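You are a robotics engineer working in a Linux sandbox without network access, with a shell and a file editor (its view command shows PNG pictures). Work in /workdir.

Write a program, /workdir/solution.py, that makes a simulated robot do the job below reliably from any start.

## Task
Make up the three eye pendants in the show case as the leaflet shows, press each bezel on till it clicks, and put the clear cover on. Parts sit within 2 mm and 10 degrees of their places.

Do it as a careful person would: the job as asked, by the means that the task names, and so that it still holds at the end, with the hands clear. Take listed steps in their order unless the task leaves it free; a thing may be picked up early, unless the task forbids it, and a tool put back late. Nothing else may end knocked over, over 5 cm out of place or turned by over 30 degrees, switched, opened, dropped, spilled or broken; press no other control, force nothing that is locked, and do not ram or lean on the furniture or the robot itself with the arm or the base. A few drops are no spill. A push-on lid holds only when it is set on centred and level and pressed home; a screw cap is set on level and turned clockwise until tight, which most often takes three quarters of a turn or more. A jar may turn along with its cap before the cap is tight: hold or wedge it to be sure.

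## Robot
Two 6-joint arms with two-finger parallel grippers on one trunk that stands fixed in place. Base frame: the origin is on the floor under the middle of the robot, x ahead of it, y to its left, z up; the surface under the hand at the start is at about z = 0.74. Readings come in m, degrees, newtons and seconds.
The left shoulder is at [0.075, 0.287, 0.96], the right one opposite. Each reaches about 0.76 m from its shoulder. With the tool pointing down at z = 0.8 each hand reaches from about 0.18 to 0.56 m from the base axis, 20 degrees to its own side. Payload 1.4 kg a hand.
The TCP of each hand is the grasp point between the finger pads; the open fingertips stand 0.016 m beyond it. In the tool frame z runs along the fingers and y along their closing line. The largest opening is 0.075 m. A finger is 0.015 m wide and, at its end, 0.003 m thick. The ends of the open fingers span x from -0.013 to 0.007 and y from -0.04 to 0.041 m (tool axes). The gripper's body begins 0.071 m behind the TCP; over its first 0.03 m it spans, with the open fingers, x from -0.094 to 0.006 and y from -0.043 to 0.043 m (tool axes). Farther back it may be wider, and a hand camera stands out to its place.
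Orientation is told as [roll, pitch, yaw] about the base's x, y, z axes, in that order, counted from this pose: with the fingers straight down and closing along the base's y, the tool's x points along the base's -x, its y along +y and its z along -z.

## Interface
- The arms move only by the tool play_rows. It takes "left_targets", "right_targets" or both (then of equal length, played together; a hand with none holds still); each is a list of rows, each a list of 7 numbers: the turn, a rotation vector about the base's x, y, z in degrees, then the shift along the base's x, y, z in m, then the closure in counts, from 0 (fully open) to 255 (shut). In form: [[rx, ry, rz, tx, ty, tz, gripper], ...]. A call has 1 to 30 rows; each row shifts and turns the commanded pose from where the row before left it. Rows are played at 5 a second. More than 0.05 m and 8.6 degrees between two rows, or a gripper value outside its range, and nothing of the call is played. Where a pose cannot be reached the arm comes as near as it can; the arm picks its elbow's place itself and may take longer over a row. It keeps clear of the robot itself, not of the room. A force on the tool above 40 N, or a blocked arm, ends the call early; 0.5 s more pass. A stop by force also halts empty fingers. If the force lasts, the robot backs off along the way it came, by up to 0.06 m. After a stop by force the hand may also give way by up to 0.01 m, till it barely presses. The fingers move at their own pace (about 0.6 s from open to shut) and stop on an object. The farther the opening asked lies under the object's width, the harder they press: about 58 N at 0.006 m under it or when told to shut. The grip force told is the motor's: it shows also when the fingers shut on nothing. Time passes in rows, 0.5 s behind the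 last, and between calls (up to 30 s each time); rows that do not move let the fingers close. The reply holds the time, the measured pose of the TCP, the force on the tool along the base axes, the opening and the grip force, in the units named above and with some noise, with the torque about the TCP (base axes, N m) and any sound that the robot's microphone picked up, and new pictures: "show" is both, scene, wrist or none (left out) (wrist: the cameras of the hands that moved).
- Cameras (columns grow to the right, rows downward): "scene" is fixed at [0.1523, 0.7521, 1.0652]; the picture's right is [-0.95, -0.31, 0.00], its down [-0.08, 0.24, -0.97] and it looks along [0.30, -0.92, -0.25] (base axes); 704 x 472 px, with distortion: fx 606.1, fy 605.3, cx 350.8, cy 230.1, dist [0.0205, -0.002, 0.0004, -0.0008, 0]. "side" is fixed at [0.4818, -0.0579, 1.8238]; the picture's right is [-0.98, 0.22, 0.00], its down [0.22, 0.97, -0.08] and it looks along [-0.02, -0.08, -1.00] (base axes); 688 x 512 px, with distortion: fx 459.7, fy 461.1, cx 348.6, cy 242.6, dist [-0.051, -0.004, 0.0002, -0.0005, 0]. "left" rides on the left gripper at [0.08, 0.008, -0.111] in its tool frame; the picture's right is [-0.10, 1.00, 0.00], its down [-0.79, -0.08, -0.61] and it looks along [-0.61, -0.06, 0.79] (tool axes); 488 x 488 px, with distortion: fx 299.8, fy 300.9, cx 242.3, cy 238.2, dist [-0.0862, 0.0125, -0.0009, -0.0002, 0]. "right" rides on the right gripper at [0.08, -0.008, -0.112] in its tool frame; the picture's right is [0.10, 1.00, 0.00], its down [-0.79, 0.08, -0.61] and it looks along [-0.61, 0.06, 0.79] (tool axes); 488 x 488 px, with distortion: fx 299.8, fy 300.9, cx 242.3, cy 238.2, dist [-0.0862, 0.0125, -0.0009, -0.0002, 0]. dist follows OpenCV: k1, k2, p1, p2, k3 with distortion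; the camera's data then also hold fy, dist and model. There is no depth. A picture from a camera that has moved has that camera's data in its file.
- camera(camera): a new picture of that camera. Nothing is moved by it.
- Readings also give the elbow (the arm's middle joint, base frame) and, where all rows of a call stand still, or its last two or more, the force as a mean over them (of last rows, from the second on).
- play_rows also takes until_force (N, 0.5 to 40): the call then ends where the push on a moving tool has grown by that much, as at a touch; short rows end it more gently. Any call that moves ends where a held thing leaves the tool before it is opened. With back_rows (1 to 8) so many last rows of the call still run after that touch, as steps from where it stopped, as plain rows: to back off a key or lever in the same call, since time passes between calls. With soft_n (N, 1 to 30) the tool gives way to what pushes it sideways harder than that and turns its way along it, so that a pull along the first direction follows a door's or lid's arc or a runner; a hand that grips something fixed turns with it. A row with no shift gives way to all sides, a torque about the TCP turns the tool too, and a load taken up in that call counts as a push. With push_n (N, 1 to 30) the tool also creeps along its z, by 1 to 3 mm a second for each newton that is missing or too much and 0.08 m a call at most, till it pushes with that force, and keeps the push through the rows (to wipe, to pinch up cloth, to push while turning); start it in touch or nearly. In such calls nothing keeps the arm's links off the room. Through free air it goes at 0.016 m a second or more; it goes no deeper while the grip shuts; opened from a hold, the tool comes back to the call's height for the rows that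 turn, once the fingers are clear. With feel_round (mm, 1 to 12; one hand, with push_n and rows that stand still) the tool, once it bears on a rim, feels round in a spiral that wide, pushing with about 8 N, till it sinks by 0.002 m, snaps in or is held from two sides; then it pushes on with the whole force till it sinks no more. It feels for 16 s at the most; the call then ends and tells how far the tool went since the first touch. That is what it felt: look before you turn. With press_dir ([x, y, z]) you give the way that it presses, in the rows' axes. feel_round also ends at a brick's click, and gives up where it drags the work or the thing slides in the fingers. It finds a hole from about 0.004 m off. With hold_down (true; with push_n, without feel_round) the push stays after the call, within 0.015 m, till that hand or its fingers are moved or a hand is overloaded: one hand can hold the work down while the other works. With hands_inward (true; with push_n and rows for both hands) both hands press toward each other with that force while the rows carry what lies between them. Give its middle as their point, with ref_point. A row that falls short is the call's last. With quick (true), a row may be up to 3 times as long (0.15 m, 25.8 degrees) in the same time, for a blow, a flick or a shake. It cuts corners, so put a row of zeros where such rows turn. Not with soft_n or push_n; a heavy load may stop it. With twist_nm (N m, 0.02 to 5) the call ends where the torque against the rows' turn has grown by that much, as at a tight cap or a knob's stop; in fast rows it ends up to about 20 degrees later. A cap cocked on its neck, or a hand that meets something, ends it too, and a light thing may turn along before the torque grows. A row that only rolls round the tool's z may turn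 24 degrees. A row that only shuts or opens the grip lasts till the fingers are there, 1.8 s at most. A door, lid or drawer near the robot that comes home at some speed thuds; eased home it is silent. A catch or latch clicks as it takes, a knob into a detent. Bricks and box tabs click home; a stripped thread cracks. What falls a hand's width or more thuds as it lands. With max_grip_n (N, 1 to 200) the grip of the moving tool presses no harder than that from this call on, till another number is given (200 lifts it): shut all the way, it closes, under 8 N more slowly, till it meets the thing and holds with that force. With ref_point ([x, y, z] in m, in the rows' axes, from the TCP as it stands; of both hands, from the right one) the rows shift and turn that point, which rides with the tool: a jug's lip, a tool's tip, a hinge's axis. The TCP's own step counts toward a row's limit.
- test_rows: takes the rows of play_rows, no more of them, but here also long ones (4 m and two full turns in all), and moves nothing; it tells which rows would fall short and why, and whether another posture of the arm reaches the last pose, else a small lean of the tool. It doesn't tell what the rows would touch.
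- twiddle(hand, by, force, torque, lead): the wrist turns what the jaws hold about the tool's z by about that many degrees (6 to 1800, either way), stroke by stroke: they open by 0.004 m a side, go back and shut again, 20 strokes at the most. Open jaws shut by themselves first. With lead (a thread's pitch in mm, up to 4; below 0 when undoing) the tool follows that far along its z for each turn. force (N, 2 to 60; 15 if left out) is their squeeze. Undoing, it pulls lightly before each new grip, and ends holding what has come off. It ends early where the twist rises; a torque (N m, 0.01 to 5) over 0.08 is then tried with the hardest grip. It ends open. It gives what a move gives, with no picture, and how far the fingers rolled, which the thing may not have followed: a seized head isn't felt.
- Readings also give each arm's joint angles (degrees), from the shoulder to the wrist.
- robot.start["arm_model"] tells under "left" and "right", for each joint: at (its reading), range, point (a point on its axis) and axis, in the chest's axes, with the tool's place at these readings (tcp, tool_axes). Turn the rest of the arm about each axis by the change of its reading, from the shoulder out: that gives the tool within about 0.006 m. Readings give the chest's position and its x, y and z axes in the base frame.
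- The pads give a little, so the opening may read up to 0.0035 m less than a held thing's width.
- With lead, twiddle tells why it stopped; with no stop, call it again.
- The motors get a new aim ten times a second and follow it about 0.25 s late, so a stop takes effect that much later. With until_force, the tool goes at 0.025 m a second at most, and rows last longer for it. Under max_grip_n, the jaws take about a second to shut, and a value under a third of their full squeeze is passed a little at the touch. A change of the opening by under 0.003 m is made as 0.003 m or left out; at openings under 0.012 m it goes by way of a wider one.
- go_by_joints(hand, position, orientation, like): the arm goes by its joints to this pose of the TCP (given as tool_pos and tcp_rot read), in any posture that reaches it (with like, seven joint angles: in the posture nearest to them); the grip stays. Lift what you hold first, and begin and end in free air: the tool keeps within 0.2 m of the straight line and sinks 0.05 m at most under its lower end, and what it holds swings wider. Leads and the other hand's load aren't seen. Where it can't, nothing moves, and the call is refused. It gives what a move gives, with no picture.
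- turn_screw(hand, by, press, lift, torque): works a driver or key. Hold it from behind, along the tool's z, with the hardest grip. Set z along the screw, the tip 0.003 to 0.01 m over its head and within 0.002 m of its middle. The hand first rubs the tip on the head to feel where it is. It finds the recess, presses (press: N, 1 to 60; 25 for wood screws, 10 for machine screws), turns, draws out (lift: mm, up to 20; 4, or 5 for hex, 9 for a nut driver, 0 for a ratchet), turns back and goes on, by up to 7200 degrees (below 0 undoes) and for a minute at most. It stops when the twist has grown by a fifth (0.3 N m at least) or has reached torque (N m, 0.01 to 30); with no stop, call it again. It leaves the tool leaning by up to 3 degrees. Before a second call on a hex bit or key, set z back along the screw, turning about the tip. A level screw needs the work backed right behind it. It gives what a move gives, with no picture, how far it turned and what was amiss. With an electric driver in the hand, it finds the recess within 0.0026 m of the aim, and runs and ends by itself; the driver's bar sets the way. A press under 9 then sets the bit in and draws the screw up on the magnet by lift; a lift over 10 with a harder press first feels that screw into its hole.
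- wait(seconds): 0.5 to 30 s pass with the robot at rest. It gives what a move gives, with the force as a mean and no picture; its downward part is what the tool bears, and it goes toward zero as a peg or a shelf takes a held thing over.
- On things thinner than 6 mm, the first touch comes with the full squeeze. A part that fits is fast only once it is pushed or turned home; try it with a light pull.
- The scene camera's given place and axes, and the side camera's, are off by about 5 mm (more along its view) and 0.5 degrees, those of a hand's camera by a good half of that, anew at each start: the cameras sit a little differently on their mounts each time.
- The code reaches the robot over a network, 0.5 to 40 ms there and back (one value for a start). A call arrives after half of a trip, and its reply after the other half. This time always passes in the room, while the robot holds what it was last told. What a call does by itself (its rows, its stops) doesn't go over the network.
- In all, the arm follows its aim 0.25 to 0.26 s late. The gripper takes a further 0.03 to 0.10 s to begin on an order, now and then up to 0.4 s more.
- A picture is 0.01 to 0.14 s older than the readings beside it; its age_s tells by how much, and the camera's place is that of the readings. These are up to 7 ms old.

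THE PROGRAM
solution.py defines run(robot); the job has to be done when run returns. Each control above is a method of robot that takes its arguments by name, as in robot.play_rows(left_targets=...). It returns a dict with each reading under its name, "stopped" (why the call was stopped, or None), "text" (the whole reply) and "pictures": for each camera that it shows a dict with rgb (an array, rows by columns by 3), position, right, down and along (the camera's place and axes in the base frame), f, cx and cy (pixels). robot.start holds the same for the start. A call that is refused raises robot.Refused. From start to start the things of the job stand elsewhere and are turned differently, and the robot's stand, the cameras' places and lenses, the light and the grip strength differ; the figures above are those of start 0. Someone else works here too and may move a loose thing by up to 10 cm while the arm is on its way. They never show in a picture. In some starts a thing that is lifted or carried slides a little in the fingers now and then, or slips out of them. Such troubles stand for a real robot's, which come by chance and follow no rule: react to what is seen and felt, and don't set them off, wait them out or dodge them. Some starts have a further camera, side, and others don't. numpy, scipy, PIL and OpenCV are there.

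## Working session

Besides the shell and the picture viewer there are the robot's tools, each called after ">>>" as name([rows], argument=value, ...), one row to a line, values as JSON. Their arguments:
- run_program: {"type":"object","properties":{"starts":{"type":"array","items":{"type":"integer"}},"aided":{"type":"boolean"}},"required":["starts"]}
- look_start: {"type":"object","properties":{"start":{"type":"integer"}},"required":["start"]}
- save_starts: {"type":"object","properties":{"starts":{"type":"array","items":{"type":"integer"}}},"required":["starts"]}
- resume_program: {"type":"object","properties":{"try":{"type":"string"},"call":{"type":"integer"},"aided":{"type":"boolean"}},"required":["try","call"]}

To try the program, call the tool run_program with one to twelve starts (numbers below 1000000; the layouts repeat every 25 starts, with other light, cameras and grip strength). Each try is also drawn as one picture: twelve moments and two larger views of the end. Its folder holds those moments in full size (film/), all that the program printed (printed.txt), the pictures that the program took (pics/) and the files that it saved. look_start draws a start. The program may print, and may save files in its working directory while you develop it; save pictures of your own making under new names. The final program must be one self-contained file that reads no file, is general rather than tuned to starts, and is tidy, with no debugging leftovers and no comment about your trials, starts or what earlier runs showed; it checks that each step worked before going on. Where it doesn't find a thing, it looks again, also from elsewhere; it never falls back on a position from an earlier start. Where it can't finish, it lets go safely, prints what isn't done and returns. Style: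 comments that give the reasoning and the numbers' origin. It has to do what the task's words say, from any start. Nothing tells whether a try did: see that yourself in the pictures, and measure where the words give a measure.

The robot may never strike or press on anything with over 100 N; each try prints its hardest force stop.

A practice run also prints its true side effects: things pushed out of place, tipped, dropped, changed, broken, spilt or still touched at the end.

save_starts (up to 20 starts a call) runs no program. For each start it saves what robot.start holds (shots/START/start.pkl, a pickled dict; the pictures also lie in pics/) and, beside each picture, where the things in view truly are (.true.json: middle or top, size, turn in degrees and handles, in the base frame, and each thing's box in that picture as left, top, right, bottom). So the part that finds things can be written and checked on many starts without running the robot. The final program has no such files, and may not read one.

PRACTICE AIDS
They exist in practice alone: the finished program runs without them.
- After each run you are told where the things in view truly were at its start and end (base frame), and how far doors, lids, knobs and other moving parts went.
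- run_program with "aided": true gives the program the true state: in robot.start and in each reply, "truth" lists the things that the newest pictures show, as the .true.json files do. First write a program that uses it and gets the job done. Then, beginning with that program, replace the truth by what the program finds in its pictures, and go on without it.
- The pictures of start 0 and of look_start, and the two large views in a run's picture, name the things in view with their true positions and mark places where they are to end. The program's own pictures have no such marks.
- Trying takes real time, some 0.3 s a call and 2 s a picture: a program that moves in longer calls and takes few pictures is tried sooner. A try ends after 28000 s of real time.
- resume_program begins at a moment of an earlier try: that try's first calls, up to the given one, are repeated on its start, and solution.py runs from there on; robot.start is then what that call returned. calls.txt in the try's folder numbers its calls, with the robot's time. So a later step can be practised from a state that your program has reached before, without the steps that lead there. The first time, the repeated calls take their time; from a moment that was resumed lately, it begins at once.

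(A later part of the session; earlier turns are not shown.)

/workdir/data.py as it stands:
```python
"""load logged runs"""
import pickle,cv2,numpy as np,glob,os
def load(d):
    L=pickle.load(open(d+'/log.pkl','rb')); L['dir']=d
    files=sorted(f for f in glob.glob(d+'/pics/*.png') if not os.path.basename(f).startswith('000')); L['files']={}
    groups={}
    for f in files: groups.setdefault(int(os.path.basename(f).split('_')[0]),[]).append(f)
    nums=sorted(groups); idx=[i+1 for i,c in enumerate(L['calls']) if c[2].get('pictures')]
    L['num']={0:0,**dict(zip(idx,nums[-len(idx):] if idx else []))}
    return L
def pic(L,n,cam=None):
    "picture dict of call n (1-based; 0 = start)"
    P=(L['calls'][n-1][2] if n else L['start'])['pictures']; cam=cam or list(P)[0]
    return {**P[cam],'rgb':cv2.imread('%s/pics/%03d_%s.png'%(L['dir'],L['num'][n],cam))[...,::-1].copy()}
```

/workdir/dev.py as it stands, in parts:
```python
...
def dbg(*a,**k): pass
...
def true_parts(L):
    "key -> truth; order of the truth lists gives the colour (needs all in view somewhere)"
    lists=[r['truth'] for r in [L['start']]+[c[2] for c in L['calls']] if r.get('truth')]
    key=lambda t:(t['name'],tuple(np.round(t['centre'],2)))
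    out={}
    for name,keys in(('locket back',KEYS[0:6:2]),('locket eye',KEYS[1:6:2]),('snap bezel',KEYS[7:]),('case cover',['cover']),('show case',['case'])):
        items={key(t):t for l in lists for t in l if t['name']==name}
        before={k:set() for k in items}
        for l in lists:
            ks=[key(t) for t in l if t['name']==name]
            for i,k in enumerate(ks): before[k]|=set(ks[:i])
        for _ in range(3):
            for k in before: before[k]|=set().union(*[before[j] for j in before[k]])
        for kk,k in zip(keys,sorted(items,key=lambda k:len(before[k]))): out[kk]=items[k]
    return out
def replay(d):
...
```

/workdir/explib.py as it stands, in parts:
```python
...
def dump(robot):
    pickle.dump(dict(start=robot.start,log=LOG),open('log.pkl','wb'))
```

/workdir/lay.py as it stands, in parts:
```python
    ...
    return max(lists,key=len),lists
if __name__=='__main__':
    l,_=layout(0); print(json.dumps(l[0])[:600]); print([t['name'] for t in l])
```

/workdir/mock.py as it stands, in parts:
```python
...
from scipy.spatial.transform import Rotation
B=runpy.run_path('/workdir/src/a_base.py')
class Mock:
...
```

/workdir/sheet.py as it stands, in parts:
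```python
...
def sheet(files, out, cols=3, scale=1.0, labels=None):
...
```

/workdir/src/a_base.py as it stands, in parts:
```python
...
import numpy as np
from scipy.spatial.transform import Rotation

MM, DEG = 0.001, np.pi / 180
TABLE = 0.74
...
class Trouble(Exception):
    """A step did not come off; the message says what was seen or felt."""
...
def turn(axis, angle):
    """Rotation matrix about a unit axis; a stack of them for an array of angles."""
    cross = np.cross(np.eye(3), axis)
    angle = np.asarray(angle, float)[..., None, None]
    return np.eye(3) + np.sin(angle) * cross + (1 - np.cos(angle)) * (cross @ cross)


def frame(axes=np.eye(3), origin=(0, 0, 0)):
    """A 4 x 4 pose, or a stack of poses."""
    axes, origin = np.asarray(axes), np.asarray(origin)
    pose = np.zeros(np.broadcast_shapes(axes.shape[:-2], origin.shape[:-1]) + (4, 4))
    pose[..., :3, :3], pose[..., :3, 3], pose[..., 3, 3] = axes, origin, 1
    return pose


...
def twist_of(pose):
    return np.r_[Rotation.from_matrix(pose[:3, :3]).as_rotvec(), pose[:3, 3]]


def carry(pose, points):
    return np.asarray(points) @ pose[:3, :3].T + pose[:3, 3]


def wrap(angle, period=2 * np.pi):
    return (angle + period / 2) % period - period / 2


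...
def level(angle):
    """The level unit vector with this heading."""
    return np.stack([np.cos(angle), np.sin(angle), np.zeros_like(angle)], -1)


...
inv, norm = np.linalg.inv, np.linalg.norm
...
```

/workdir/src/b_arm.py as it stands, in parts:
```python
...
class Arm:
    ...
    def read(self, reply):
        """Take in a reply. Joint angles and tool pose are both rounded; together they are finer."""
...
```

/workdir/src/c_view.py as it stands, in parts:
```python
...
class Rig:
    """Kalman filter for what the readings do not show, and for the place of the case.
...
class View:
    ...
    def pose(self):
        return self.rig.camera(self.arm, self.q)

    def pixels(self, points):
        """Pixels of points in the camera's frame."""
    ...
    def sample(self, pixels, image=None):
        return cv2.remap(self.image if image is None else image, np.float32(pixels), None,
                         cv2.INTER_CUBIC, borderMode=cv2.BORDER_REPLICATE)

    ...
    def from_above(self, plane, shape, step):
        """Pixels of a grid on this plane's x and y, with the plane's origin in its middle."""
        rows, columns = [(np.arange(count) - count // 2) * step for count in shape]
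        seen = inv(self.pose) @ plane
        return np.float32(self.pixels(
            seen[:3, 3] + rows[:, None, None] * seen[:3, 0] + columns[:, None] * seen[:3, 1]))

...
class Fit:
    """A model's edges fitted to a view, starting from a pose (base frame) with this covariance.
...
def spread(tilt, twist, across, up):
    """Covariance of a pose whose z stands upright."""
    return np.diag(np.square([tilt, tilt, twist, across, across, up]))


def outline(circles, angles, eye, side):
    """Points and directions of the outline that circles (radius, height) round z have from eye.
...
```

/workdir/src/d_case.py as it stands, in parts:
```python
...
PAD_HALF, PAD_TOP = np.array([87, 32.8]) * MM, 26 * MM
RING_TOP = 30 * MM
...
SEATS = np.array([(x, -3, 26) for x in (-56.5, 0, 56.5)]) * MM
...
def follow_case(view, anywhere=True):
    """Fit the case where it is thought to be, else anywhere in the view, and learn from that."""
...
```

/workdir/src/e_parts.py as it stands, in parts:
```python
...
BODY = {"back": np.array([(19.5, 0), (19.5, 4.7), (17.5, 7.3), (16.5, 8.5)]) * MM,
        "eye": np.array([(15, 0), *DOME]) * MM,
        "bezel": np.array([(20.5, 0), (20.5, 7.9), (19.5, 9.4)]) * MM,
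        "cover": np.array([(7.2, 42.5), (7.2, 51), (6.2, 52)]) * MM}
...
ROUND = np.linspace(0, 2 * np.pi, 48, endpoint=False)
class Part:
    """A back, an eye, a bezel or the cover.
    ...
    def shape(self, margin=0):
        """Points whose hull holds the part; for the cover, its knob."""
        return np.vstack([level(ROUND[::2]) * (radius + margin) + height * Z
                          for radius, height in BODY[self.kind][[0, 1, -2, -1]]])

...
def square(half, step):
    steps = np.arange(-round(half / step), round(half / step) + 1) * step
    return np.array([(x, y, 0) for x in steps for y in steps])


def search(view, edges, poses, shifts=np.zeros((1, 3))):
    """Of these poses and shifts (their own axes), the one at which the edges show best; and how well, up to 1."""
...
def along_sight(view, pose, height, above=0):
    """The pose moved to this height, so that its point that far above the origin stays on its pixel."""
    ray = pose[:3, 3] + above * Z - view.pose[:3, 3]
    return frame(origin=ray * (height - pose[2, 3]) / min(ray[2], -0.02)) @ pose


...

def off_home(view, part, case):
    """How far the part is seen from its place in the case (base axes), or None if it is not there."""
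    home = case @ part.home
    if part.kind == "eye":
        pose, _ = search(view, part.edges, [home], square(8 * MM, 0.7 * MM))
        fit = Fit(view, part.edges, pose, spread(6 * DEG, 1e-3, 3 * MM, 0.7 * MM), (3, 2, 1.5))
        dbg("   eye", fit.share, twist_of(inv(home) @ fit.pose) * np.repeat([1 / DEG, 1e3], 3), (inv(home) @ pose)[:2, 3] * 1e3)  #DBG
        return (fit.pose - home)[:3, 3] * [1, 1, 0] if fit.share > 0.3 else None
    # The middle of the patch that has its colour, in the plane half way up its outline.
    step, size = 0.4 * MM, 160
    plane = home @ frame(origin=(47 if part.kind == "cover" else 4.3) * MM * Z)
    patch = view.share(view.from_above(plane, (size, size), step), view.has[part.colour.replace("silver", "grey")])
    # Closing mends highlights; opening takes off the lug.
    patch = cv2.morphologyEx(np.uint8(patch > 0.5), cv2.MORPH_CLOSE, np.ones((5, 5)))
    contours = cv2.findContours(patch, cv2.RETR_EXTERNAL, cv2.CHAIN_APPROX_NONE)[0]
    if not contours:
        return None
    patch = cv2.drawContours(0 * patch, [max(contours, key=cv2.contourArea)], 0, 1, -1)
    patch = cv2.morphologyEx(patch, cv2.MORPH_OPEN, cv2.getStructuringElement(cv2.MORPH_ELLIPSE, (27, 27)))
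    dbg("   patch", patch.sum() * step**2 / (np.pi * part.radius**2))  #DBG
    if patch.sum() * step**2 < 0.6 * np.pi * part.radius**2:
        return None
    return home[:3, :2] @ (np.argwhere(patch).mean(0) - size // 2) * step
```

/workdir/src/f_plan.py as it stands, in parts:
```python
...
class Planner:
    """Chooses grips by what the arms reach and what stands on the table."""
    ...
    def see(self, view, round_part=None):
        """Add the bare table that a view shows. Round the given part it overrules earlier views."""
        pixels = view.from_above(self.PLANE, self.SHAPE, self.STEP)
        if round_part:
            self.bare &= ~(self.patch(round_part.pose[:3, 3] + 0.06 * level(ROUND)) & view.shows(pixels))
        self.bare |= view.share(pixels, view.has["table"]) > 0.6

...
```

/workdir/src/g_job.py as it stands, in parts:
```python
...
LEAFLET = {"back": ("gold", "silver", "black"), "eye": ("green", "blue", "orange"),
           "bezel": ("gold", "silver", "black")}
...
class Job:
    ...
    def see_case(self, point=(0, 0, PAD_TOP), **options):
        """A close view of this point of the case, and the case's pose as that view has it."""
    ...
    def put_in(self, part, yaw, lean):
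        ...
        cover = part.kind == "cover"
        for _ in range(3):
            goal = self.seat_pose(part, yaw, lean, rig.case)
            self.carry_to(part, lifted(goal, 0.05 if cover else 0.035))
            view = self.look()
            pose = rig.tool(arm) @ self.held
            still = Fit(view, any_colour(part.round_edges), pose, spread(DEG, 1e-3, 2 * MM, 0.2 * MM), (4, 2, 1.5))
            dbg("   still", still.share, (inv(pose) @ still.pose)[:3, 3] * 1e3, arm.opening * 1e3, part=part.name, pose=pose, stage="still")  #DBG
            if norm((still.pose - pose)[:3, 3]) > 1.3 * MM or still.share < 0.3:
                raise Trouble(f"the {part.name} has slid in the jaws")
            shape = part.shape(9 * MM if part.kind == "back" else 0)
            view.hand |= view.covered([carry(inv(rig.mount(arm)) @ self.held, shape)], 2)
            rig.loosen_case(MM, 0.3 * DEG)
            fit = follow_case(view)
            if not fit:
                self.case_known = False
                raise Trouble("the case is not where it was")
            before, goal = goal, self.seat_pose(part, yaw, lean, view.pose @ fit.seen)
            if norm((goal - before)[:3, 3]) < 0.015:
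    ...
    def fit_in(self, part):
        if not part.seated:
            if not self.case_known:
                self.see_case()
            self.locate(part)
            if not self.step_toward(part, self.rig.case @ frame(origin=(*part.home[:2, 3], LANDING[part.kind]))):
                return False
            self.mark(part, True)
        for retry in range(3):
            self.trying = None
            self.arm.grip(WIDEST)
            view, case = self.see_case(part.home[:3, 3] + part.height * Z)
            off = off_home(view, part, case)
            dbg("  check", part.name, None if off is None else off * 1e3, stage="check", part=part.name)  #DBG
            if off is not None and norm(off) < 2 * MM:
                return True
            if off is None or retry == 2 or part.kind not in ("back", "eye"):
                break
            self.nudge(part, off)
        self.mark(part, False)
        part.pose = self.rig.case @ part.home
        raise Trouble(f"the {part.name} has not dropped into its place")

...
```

View /workdir/tmp/s.png

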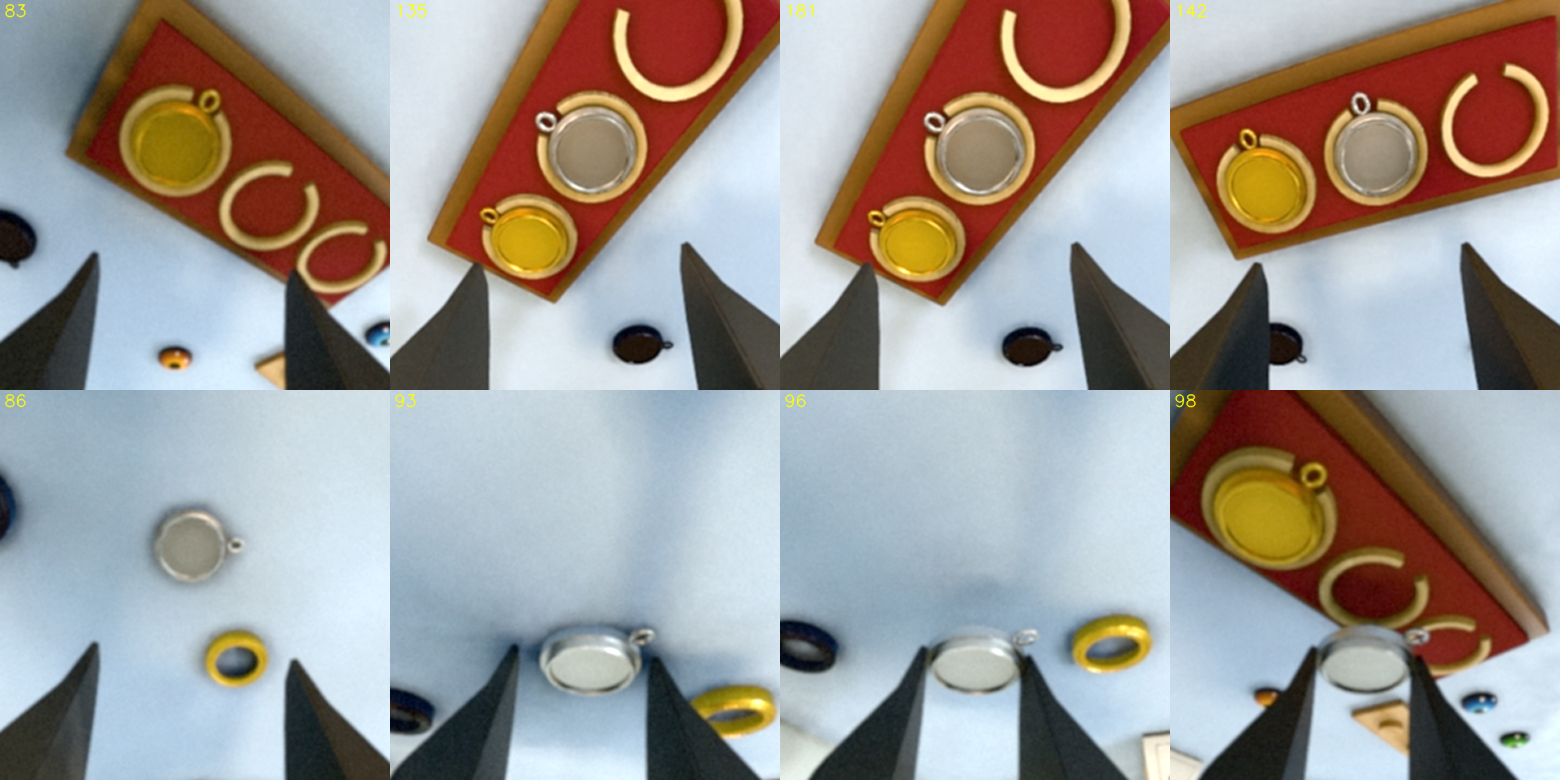

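```bash
cd /workdir; cat t14.py; echo ----; cat t16.py; cat sheet.py; python - <<'E'
import pickle
L=pickle.load(open('runs/018_start9/log.pkl','rb'))
print(L['calls'][82][2]['truth'][:3])
E
```

```text
from dev import *
S=[]
for d in sorted(glob.glob('runs/01[45]_*')):
    L,rig,V=replay(d); N={n:k for n,a,k in L['notes'] if k.get('stage')=='steep'}
    for v in V:
        if v.n not in N: continue
        colour,kind=N[v.n]['part'].split(); k=[c for c in KEYS if c.startswith(kind)].index(kind+' '+colour)
        c=[t for t in v.truth if t['name']=='show case'][0]; Ci=inv(frame(turn(Z,c['yaw']*DEG),(*c['centre'][:2],TABLE)))
        name={'back':'locket back','eye':'locket eye','bezel':'snap bezel'}[kind]
        t=min((t for t in v.truth if t['name']==name),key=lambda t:norm(carry(Ci,t['centre'])-SEATS[k]))
        e=carry(Ci,np.array(t['centre'])-(4.5*MM*level(t['yaw']*DEG+np.pi/2) if kind=='back' else 0))-SEATS[k]
        occ=[[n for n in('locket back','locket eye','snap bezel') if any(u['name']==n and norm((carry(Ci,u['centre'])-SEATS[j])[:2])<.015 for u in v.truth)] for j in range(3)]
        import copy; w=copy.copy(v); w.rig=copy.copy(rig); w.rig.state=rig.state.copy()
        S.append(dict(d=d,v=w,kind=kind,colour=colour,k=k,e=e,tilt=t['tilt'],occ=occ))
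pickle.dump(S,open('tmp/steep.pkl','wb'))
print(len(S),[(s['kind'][:2],s['colour'][:3]) for s in S if s['tilt']>2])
ims=[];lab=[]
sel=[s for s in S if s['tilt']>2][:12]
for kc in KEYS[:6]: sel+=[s for s in S if s['tilt']<=2 and s['kind']+' '+s['colour']==kc][:2]
for s in sel:
    v=s['v']; p=v.pixels(carry(inv(v.pose)@v.rig.case,SEATS[s['k']]+6*MM*Z)); ims.append(show(v,sc=2.5,crop=(*p,104,104))); lab.append('%s t%d'%((s['e']*1e3).round().astype(int),s['tilt']))
sheet(ims,'tmp/s.png',6,1,lab)
----
from dev import *
S=pickle.load(open('tmp/steep.pkl','rb')); ims=[]; lab=[]
for s in S:
    if s['kind']!='back' or norm(s['e'])>.02: continue
    v=s['v']; rig=v.rig
    shapes=[carry(inv(v.pose)@rig.case,SEATS[j]+np.vstack([level(np.linspace(0,6.3,20))*r+z*Z for r,z in((.0215,.004),(.0215,.009 if len(o)<3 else .015),(.008,.009 if len(o)<2 else .018))])) for j,o in enumerate(s['occ']) if o]
    hid=v.hand|v.covered(shapes,1); rig.loosen_case(MM,.3*DEG); f=follow_case(v,hid); C=f.pose
    g=np.stack([*(np.indices((280,280))-139.5)*.2*MM,np.full((280,280),7.5*MM)],-1)+SEATS[s['k']]
    im=v.sample(v.pixels(carry(inv(v.pose)@C,g))); im=np.clip(im/np.percentile(im[60:220,60:220],99.5),0,1)**.6
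    im=(im[...,::-1]*255).astype(np.uint8).copy()
    for a in np.arange(0,360,30)*DEG:
        for r in(15.3,19.5): cv2.circle(im,(int(139.5+r*5*np.cos(a)),int(139.5+r*5*np.sin(a))),1,(255,255,0))
    ims.append(im); lab.append('%s t%d'%((s['e']*1e3).round(1),s['tilt']))
sheet(ims,'tmp/s.png',5,1.1,lab)
import sys, cv2, numpy as np
def sheet(files, out, cols=3, scale=1.0, labels=None):
    ims=[cv2.imread(f) if isinstance(f,str) else f for f in files]
    ims=[cv2.resize(i,None,fx=scale,fy=scale,interpolation=cv2.INTER_AREA if scale<1 else cv2.INTER_CUBIC) for i in ims]
    h=max(i.shape[0] for i in ims); w=max(i.shape[1] for i in ims)
    rows=(len(ims)+cols-1)//cols
    S=np.zeros((rows*h,cols*w,3),np.uint8)
    for k,i in enumerate(ims):
        r,c=divmod(k,cols); S[r*h:r*h+i.shape[0],c*w:c*w+i.shape[1]]=i
        if labels: cv2.putText(S,str(labels[k]),(c*w+4,r*h+16),0,0.55,(0,255,255),1,cv2.LINE_AA)
    cv2.imwrite(out,S)
[{'name': 'show case', 'centre': [0.377, 0.059, 0.755], 'size': [0.192, 0.086, 0.03], 'yaw': 103.0, 'tilt': 0, 'foot_top_z': [0.74, 0.77]}, {'name': 'locket back', 'centre': [0.389, 0.004, 0.77], 'size': [0.039, 0.048, 0.009], 'yaw': 101.0, 'tilt': 0, 'foot_top_z': [0.766, 0.775]}, {'name': 'locket eye', 'centre': [0.372, 0.327, 0.746], 'size': [0.03, 0.03, 0.012], 'yaw': 29.0, 'tilt': 0, 'foot_top_z': [0.74, 0.752]}]
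```

```bash
cd /workdir; cat > t18.py <<'E'
"collect views of parts in the case, with truth -> tmp/seats.pkl"
from dev import *
import copy
def samples(d):
    L,rig,V=replay(d); out=[]
    stage={}
    for n,a,k in L['notes']:
        if k.get('stage') in('steep','check'): stage[n]=k['part']
    for v in V:
        if v.n not in stage: continue
        name=stage[v.n]; kind=name.split()[-1]
        c=[t for t in v.truth if t['name']=='show case']
        if not c: continue
        c=c[0]; Ci=inv(frame(turn(Z,c['yaw']*DEG),(*c['centre'][:2],TABLE)))
        parts=[Part(kd,col,seat) for kd,cols in LEAFLET.items() for col,seat in zip(cols,SEATS)]+[Part('cover','gold')]
        N={'back':'locket back','eye':'locket eye','bezel':'snap bezel','cover':'case cover'}
        for p in parts:
            ts=[t for t in v.truth if t['name']==N[p.kind]]
            es=[carry(Ci,np.array(t['centre'])-(4.5*MM*level(t['yaw']*DEG+np.pi/2) if p.kind=='back' else 0))-p.home[:3,3]-p.height/2*Z for t in ts]
            p.seated=bool(es) and min(norm(e[:2]) for e in es)<.02
            if p.seated: i=np.argmin([norm(e) for e in es]); p.e=es[i]; p.tilt=ts[i]['tilt']; p.dyaw=wrap((ts[i]['yaw']-c['yaw'])*DEG)/DEG
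        part=[p for p in parts if p.name==name][0]
        if not part.seated: continue
        w=copy.copy(v); w.rig=copy.copy(rig); w.rig.state=rig.state.copy(); w.rig.doubt=np.diag(np.r_[Rig.SPREAD*.1,Rig.SPREAD*.1,.002,.002,.01]**2)
        w.rig.contents=[carry(p.home,p.shape(2*MM)) for p in parts if p.seated and p.kind!='cover']
        w.arm=copy.copy(v.arm); w.rig.mounts={w.arm:rig.mounts[v.arm]}; w.arm.true_pose=None
        f=follow_case(w)
        if not f: print(d,v.n,'no case fit'); continue
        out.append(dict(d=d,n=v.n,v=w,part=part,case=w.pose@f.seen,share=f.share))
    return out
if __name__=='__main__':
    S=[] if sys.argv[1]=='new' else pickle.load(open('tmp/seats.pkl','rb'))
    for d in sys.argv[2:]: S=[s for s in S if s['d']!=d]+samples(d)
    pickle.dump(S,open('tmp/seats.pkl','wb'))
    import collections; print(collections.Counter((s['part'].name,s['part'].tilt>2) for s in S))
E
python t18.py new runs/01[45]_* runs/018_*; cat > t19.py <<'E'
from dev import *
S=[s for s in pickle.load(open('tmp/seats.pkl','rb')) if s['part'].kind==sys.argv[1]]; ims=[]; lab=[]
S.sort(key=lambda s:-s['part'].tilt)
for s in S[:int(sys.argv[2])]:
    v,p=s['v'],s['part']
    im=v.sample(v.from_above(s['case']@p.home@frame(origin=float(sys.argv[3])*MM*Z),(240,240),.25*MM)); im=np.clip(im/np.percentile(im[40:200,40:200],99.5),0,1)**.6
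    im=(im[...,::-1]*255).astype(np.uint8).copy()
    for a in np.arange(0,360,30)*DEG:
        for r in(15.3,19.5): cv2.circle(im,(int(120+r*4*np.cos(a)),int(120+r*4*np.sin(a))),1,(255,255,0))
    ims.append(im); lab.append('%s t%d'%((p.e*1e3).round(1),p.tilt))
sheet(ims,'tmp/s.png',6,1,lab)
E
python t19.py back 30 8
```

```text
Counter({('gold back', False): 9, ('silver back', False): 8, ('gold back', True): 4, ('black back', False): 4, ('green eye', False): 4, ('blue eye', True): 4, ('gold bezel', False): 4, ('blue eye', False): 2, ('black back', True): 2, ('green eye', True): 2})
```

View /workdir/tmp/s.png

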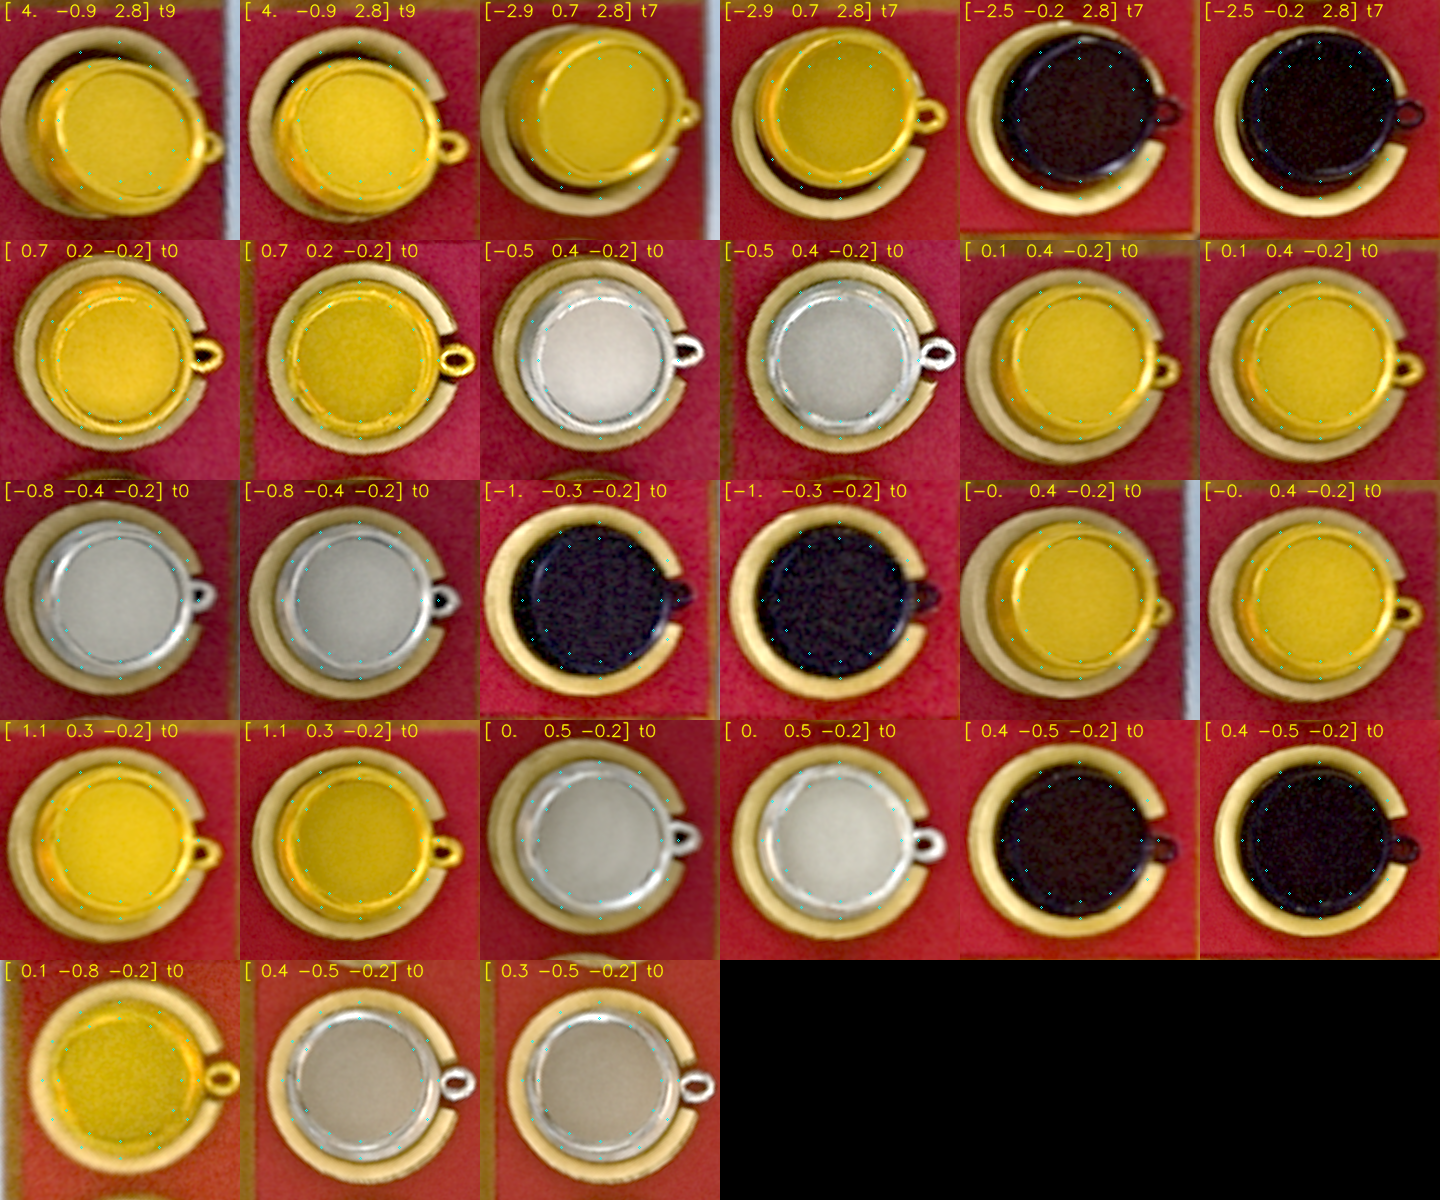

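```bash
cd /workdir; cat > t20.py <<'E'
from dev import *
from scipy.ndimage import median_filter, uniform_filter1d
def overhang(view, part, case):
    seen = inv(view.pose) @ case @ part.home
    def hues(points):
        colours = view.sample(view.pixels(carry(seen, points)))
        return colours / (colours.sum(-1, keepdims=True) + 0.3)
    rim, _ = outline(BODY[part.kind], ROUND, inv(seen)[:3, 3], 1)
    steps = np.arange(-4, 7, 0.25) * MM
    rays = hues(rim + level(ROUND) * steps[:, None, None])
    ring, pad = hues(level(ROUND) * np.array([23, 27.5])[:, None, None] * MM
                     + Z * (np.array([RING_TOP, PAD_TOP])[:, None, None] - part.home[2, 3]))
    known = np.array([np.median(x.reshape(-1, 3), 0) for x in (rays[steps < -1.5 * MM], ring, pad)])
    own = norm(rays[..., None, :] - known, axis=-1).argmin(-1) == 0
    beyond = own[steps >= -MM].sum(0) * 0.25 * MM - MM
    beyond = uniform_filter1d(median_filter(beyond, 9, mode="wrap"), 5, mode="wrap")
    return beyond.max()*1e3, ROUND[beyond.argmax()]/DEG, beyond.min()*1e3, norm(known[0]-known[1:],axis=1)
S=[s for s in pickle.load(open('tmp/seats.pkl','rb')) if s['part'].kind in('back','bezel')]
S.sort(key=lambda s:-s['part'].tilt)
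for s in S:
    p=s['part']; v=s['v']; eye=(inv(s['case']@p.home)@v.pose)[:3,3]
    print(s['d'][5:],s['n'],p.name,p.tilt,(p.e*1e3).round(1),'view %.0f'%(np.arctan2(norm(eye[:2]),eye[2])/DEG),'%.1f dir %.0f min %.1f %s'%overhang(v,p,s['case']))
E
python t20.py
```

```text
014_start23 33 gold back 9 [ 4.  -0.9  2.8] view 42 6.5 dir 45 min -1.0 [0.14 0.26]
014_start23 35 gold back 9 [ 4.  -0.9  2.8] view 30 5.3 dir 45 min -1.0 [0.14 0.28]
015_start48 35 gold back 7 [-2.9  0.7  2.8] view 41 4.8 dir 120 min -1.0 [0.11 0.28]
015_start48 37 gold back 7 [-2.9  0.7  2.8] view 26 5.0 dir 127 min -0.7 [0.11 0.27]
015_start48 95 black back 7 [-2.5 -0.2  2.8] view 31 3.6 dir 120 min -1.0 [0.38 0.36]
015_start48 97 black back 7 [-2.5 -0.2  2.8] view 21 3.8 dir 135 min -1.0 [0.44 0.41]
014_start19 33 gold back 0 [ 0.7  0.2 -0.2] view 29 1.4 dir 337 min 0.2 [0.17 0.29]
014_start19 35 gold back 0 [ 0.7  0.2 -0.2] view 17 1.5 dir 0 min -0.2 [0.16 0.3 ]
014_start19 55 silver back 0 [-0.5  0.4 -0.2] view 29 1.3 dir 30 min -1.0 [0.12 0.36]
014_start19 57 silver back 0 [-0.5  0.4 -0.2] view 17 0.2 dir 75 min -0.3 [0.13 0.37]
014_start23 47 gold back 0 [ 0.1  0.4 -0.2] view 36 1.8 dir 90 min -1.0 [0.16 0.3 ]
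014_start23 49 gold back 0 [ 0.1  0.4 -0.2] view 29 2.0 dir 90 min -1.0 [0.16 0.29]
014_start23 67 silver back 0 [-0.8 -0.4 -0.2] view 35 1.8 dir 75 min -1.0 [0.13 0.37]
014_start23 69 silver back 0 [-0.8 -0.4 -0.2] view 29 1.3 dir 97 min -1.0 [0.13 0.37]
014_start23 88 black back 0 [-1.  -0.3 -0.2] view 35 0.5 dir 90 min -1.0 [0.43 0.43]
014_start23 90 black back 0 [-1.  -0.3 -0.2] view 25 0.2 dir 90 min -1.0 [0.44 0.44]
015_start23 32 gold back 0 [-0.   0.4 -0.2] view 42 2.8 dir 90 min -1.0 [0.17 0.29]
015_start23 34 gold back 0 [-0.   0.4 -0.2] view 30 1.8 dir 90 min -1.0 [0.16 0.29]
015_start48 49 gold back 0 [ 1.1  0.3 -0.2] view 31 2.0 dir 90 min -0.5 [0.14 0.29]
015_start48 51 gold back 0 [ 1.1  0.3 -0.2] view 25 1.7 dir 158 min 0.0 [0.15 0.27]
015_start48 73 silver back 0 [ 0.   0.5 -0.2] view 31 1.8 dir 68 min -1.0 [0.13 0.38]
015_start48 75 silver back 0 [ 0.   0.5 -0.2] view 22 0.8 dir 90 min -1.0 [0.13 0.38]
015_start48 109 black back 0 [ 0.4 -0.5 -0.2] view 28 0.2 dir 90 min -1.0 [0.42 0.41]
015_start48 111 black back 0 [ 0.4 -0.5 -0.2] view 21 1.0 dir 90 min -1.0 [0.44 0.43]
015_start48 205 gold bezel 0 [0.1 0.9 0.8] view 51 1.5 dir 262 min -0.4 [0.09 0.27]
015_start48 207 gold bezel 0 [0.1 0.9 0.8] view 28 1.7 dir 105 min -1.0 [0.09 0.3 ]
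015_start48 227 gold bezel 0 [ 0.1  0.9 -0.2] view 29 0.5 dir 90 min -1.0 [0.09 0.31]
015_start48 229 gold bezel 0 [ 0.1  0.9 -0.2] view 27 0.4 dir 75 min -1.0 [0.08 0.3 ]
018_start9 83 gold back 0 [ 0.1 -0.8 -0.2] view 25 1.6 dir 60 min 0.5 [0.15 0.21]
018_start9 135 silver back 0 [ 0.4 -0.5 -0.2] view 20 0.2 dir 255 min -1.0 [0.11 0.34]
018_start9 181 silver back 0 [ 0.3 -0.5 -0.2] view 20 0.2 dir 270 min -1.0 [0.11 0.34]
```

```bash
cd /workdir; python - <<'E'
import re
s=open('t20.py').read()
s=s.replace('''    return beyond.max()*1e3, ROUND[beyond.argmax()]/DEG, beyond.min()*1e3, norm(known[0]-known[1:],axis=1)''','''    eye=inv(seen)[:3,3]; par=-eye*[1,1,0]/eye[2]
    beyond=beyond-1.2*MM*level(ROUND)@par
    v=beyond@level(ROUND); v*=(beyond.max()-np.median(beyond))/norm(v)
    return beyond.max()*1e3, norm(v)*1e3, (v-3.5*MM*par)[:2]*1e3''').replace("'%.1f dir %.0f min %.1f %s'","'%.1f %.1f %s'")
open('t20.py','w').write(s)
E
python t20.py | cut -c5-; python t19.py eye 12 9
```

```text
start23 33 gold back 9 [ 4.  -0.9  2.8] view 42 5.9 5.4 [ 5.4  -1.17]
start23 35 gold back 9 [ 4.  -0.9  2.8] view 30 5.0 4.3 [ 4.68 -0.41]
start48 35 gold back 7 [-2.9  0.7  2.8] view 41 4.2 4.0 [-3.79 -1.25]
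start48 37 gold back 7 [-2.9  0.7  2.8] view 26 4.6 3.5 [-2.83 -0.61]
start48 95 black back 7 [-2.5 -0.2  2.8] view 31 3.2 3.4 [-3.43 -0.85]
start48 97 black back 7 [-2.5 -0.2  2.8] view 21 3.5 3.5 [-3.09 -0.18]
start19 33 gold back 0 [ 0.7  0.2 -0.2] view 29 1.3 0.4 [-1.48 -1.72]
start19 35 gold back 0 [ 0.7  0.2 -0.2] view 17 1.4 0.4 [-0.31  0.64]
start19 55 silver back 0 [-0.5  0.4 -0.2] view 29 0.7 0.3 [-1.1 -1.2]
start19 57 silver back 0 [-0.5  0.4 -0.2] view 17 0.4 0.4 [-1.03  1.03]
start23 47 gold back 0 [ 0.1  0.4 -0.2] view 36 1.4 0.5 [ 0.89 -1.82]
start23 49 gold back 0 [ 0.1  0.4 -0.2] view 29 1.4 0.5 [ 0.51 -1.32]
start23 67 silver back 0 [-0.8 -0.4 -0.2] view 35 0.9 0.8 [-0.44 -1.63]
start23 69 silver back 0 [-0.8 -0.4 -0.2] view 29 0.6 0.4 [ 0.29 -1.54]
start23 88 black back 0 [-1.  -0.3 -0.2] view 35 -0.2 0.2 [-0.01 -2.6 ]
start23 90 black back 0 [-1.  -0.3 -0.2] view 25 0.2 0.6 [-0.28 -1.9 ]
start23 32 gold back 0 [-0.   0.4 -0.2] view 42 1.7 1.0 [ 0.15 -2.09]
start23 34 gold back 0 [-0.   0.4 -0.2] view 30 1.4 0.6 [ 0.59 -1.36]
start48 49 gold back 0 [ 1.1  0.3 -0.2] view 31 1.7 0.6 [ 0.98 -1.47]
start48 51 gold back 0 [ 1.1  0.3 -0.2] view 25 1.7 0.5 [ 0.8  -1.11]
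start48 73 silver back 0 [ 0.   0.5 -0.2] view 31 1.0 1.0 [-0.47 -1.07]
start48 75 silver back 0 [ 0.   0.5 -0.2] view 22 0.3 0.5 [ 0.14 -0.85]
start48 109 black back 0 [ 0.4 -0.5 -0.2] view 28 0.2 0.6 [-0.22 -2.32]
start48 111 black back 0 [ 0.4 -0.5 -0.2] view 21 0.6 0.5 [ 0.01 -0.85]
start48 205 gold bezel 0 [0.1 0.9 0.8] view 51 3.0 2.8 [ 2.02 -6.79]
start48 207 gold bezel 0 [0.1 0.9 0.8] view 28 1.1 1.3 [ 0.88 -0.4 ]
start48 227 gold bezel 0 [ 0.1  0.9 -0.2] view 29 0.1 0.5 [ 1.19 -1.72]
start48 229 gold bezel 0 [ 0.1  0.9 -0.2] view 27 0.2 0.4 [ 0.96 -1.69]
start9 83 gold back 0 [ 0.1 -0.8 -0.2] view 25 1.9 0.9 [-0.64  2.36]
start9 135 silver back 0 [ 0.4 -0.5 -0.2] view 20 0.1 0.4 [1.25 0.56]
start9 181 silver back 0 [ 0.3 -0.5 -0.2] view 20 0.3 0.7 [1.55 0.46]
```

View /workdir/tmp/s.png

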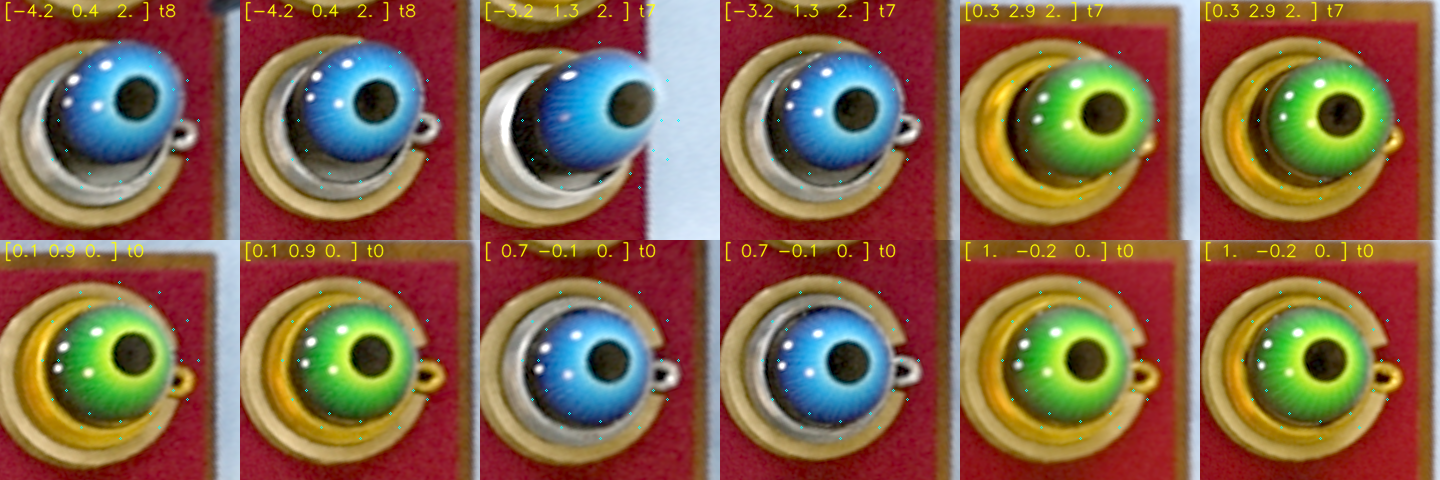

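```bash
cd /workdir; python - <<'E'
s=open('src/e_parts.py').read()
i=s.index('def off_home')
s=s[:i]+'''# ---------------------------------------------------------------- checking a part in the case

def overhang(view, part, home):
    """How far a back or bezel is seen to reach over its ring on one side, or None if it is not there."""
    seen = inv(view.pose) @ home

    def hues(points):
        colours = view.sample(view.pixels(carry(seen, points)))
        return colours / (colours.sum(-1, keepdims=True) + 0.3)

    # Gold and silver differ little from brass, so the three colours are taken from this very picture.
    steps = np.arange(-4, 7, 0.25) * MM
    rays = hues(outline(BODY[part.kind] * [1, 1.1], ROUND, inv(seen)[:3, 3], 1)[0] + level(ROUND) * steps[:, None, None])
    ring, pad = hues(np.array([level(ROUND) * radius + (height - part.home[2, 3]) * Z
                               for radius, height in ((23 * MM, RING_TOP), (27.5 * MM, PAD_TOP))]))
    known = np.array([np.median(some.reshape(-1, 3), 0) for some in (rays[steps < -1.5 * MM], ring, pad)])
    if norm(known[0] - known[2]) < 0.13:
        return None
    own = norm(rays[..., None, :] - known, axis=-1).argmin(-1) == 0
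    # The median over 60 degrees takes off the lug.
    beyond = ndimage.median_filter(own[steps >= -MM].sum(0) * 0.25 * MM, 9, mode="wrap")
    beyond = ndimage.uniform_filter1d(beyond, 5, mode="wrap")
    way = home[:3, :3] @ (beyond @ level(ROUND))
    return way / (norm(way) + 1e-9) * (beyond.max() - np.median(beyond))


def off_home(view, part, case):
    """How far the part lies from its place in the case (base axes): zero if it is home, None if it is gone.

    One that has caught on its seat's rim lies at least 2.5 mm off, and 2 to 4 mm too high.
    """
    home = case @ part.home
    if part.kind in ("back", "bezel"):
        off = overhang(view, part, home)
    else:
        pose, _ = search(view, part.edges, [home], square(8 * MM, 0.7 * MM))
        fit = Fit(view, part.edges, pose, spread(6 * DEG, 2 * DEG, 3 * MM, 0.7 * MM), (3, 2, 1.5))
        dbg("   fit", fit.share, twist_of(inv(home) @ fit.pose) * np.repeat([1 / DEG, 1e3], 3), (inv(home) @ pose)[:2, 3] * 1e3)  #DBG
        off = (fit.pose - home)[:3, 3] * [1, 1, 0] if fit.share > 0.3 else None
    dbg("   off", None if off is None else off * 1e3)  #DBG
    if off is None or norm(off) < 2.1 * MM:
        return off if off is None else 0 * off
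    return (along_sight(view, frame(origin=off) @ home, home[2, 3] + 3 * MM) - home)[:3, 3] * [1, 1, 0]
'''
open('src/e_parts.py','w').write(s)
s=open('src/a_base.py').read()
s=s.replace("from scipy.spatial","from scipy import ndimage\nfrom scipy.spatial")
open('src/a_base.py','w').write(s)
s=open('src/g_job.py').read()
s=s.replace("if off is not None and norm(off) < 2 * MM:","if off is not None and not off.any():")
s=s.replace('''view, case = self.see_case(part.home[:3, 3] + part.height * Z)''','''view, case = self.see_case(part.home[:3, 3] + part.height * Z, swing=(0, 30, -30)[retry] * DEG)''')
s=s.replace('''            if norm((still.pose - pose)[:3, 3]) > 1.3 * MM or still.share < 0.3:
                raise Trouble(f"the {part.name} has slid in the jaws")
''','''            if norm((still.pose - pose)[:3, 3]) > 3 * MM or still.share < 0.3:
                raise Trouble(f"the {part.name} has slid in the jaws")
''')
open('src/g_job.py','w').write(s)
E
cat > t20.py <<'E'
import dev
from dev import *
LOG=[]
dev.dbg=lambda *a,**k: LOG.append(' '.join(str(np.round(x,1) if not isinstance(x,str) and x is not None else x) for x in a))
S=[s for s in pickle.load(open('tmp/seats.pkl','rb')) if s['part'].kind in sys.argv[1:]]
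S.sort(key=lambda s:-s['part'].tilt)
for s in S:
    p=s['part']; v=s['v']; eye=(inv(s['case']@p.home)@v.pose)[:3,3]; LOG.clear()
    o=off_home(v,p,s['case']); bad=(p.tilt>2)!=(o is None or o.any())
    if bad or p.tilt>2 or 'all' in sys.argv: print('BAD' if bad else '',s['d'][5:],s['n'],p.name,p.tilt,(p.e*1e3).round(1),'view %.0f'%(np.arctan2(norm(eye[:2]),eye[2])/DEG),None if o is None else (o@s['case'][:3,:3]*1e3).round(1)[:2],*LOG)
E
python t20.py eye all; python t20.py back bezel
cat > t21.py <<'E'
"planner map of a run after call n"
from dev import *
d,N=sys.argv[1],int(sys.argv[2])
L,rig,V=replay(d); P=Planner(rig,[],[]); views=list(V); S={n:k['rig'] for n,a,k in L['notes'] if 'rig' in k}
first=[n for n,a,k in L['notes'] if a and a[0]==' found'][0]
rig.state=S[max(n for n in S if n<=first)].copy()
for v in views:
    if v.n<=first and v in views[:12]: P.see(v)
a=P.bare.copy()
for v in views:
    if first<v.n<=N and v.n in S: rig.state=S[v.n].copy(); P.see(v)
cv2.imwrite('tmp/s.png',cv2.resize(np.vstack([a[::-1,::-1][40:250],P.bare[::-1,::-1][40:250]]).astype(np.uint8)*255,None,fx=2.5,fy=2.5,interpolation=0))
E
python t21.py runs/018_start9 59
```

```text
 014_start23 147 blue eye 8 [-4.2  0.4  2. ] view 34 [-4.6  0.9]    fit 0.6 [ 1.3  4.6  0.  -5.5  2.8  0.1] [-4.9  2.1]    off [2.2 5.8 0. ]
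BAD 014_start23 149 blue eye 8 [-4.2  0.4  2. ] view 30 [0. 0.]    fit 0.4 [ 0.6 -1.3  0.   0.3  0.4  0.1] [0.7 0. ]    off [ 0.4 -0.3  0. ]
 014_start23 132 blue eye 7 [-3.2  1.3  2. ] view 53 [-2.3 -0.4]    fit 0.6 [-0.6  4.4  0.  -3.6  3.4  0.3] [-2.8  3.5]    off [3.1 3.9 0. ]
 014_start23 134 blue eye 7 [-3.2  1.3  2. ] view 30 [-2.7  1.2]    fit 0.6 [ 2.6  5.2 -0.  -3.3  3.   0.1] [-2.1  1.4]    off [2.7 3.5 0. ]
BAD 015_start48 131 green eye 7 [0.3 2.9 2. ] view 36 [0. 0.]    fit 0.4 [-0.6 -3.   0.   0.8  1.2  0.1] [0.  1.4]    off [ 1.3 -0.7  0. ]
 015_start48 133 green eye 7 [0.3 2.9 2. ] view 29 [-1.2  4.6]    fit 0.7 [11.9  4.2 -0.  -1.8  6.3 -0. ] [-1.4  4.9]    off [ 6.   2.6 -0. ]
 014_start23 108 green eye 0 [0.1 0.9 0. ] view 38 [0. 0.]    fit 0.7 [ 0.5  1.8  0.  -1.   1.3  0.3] [-0.7  1.4]    off [1.2 1.1 0. ]
 014_start23 110 green eye 0 [0.1 0.9 0. ] view 30 [0. 0.]    fit 0.6 [ 0.8  3.2  0.  -1.3  1.5  0.1] [-1.4  1.4]    off [1.3 1.4 0. ]
 014_start23 162 blue eye 0 [ 0.7 -0.1  0. ] view 33 [0. 0.]    fit 0.7 [ 1.   2.1 -0.   0.5  0.4  0.3] [0.  0.7]    off [ 0.5 -0.5  0. ]
 014_start23 164 blue eye 0 [ 0.7 -0.1  0. ] view 30 [0. 0.]    fit 0.6 [ 1.8 -0.7 -0.   1.1  0.8  0.2] [0.7 0.7]    off [ 0.9 -1.   0. ]
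 015_start48 147 green eye 0 [ 1.  -0.2  0. ] view 32 [0. 0.]    fit 0.7 [ 1.9  0.8 -0.   0.3 -0.   0.3] [0. 0.]    off [ 0.  -0.3  0. ]
 015_start48 149 green eye 0 [ 1.  -0.2  0. ] view 29 [0. 0.]    fit 0.6 [-0.   3.4  0.  -0.3 -0.2  0.2] [0. 0.]    off [-0.3  0.2  0. ]
 014_start23 33 gold back 9 [ 4.  -0.9  2.8] view 42 [5.5 0.5]    off [ 3.7 -4.9 -0. ]
 014_start23 35 gold back 9 [ 4.  -0.9  2.8] view 30 [4.4 0.7]    off [ 2.7 -3.6 -0. ]
 015_start48 35 gold back 7 [-2.9  0.7  2.8] view 41 [-3.4  0.4]    off [2.6 3.7 0. ]
 015_start48 37 gold back 7 [-2.9  0.7  2.8] view 26 [-2.8  0.1]    off [1.1 3.5 0. ]
 015_start48 95 black back 7 [-2.5 -0.2  2.8] view 31 [-3.4  0.7]    off [ 2.1  3.5 -0. ]
 015_start48 97 black back 7 [-2.5 -0.2  2.8] view 21 [-3.1  0.6]    off [ 1.3  3.6 -0. ]
```

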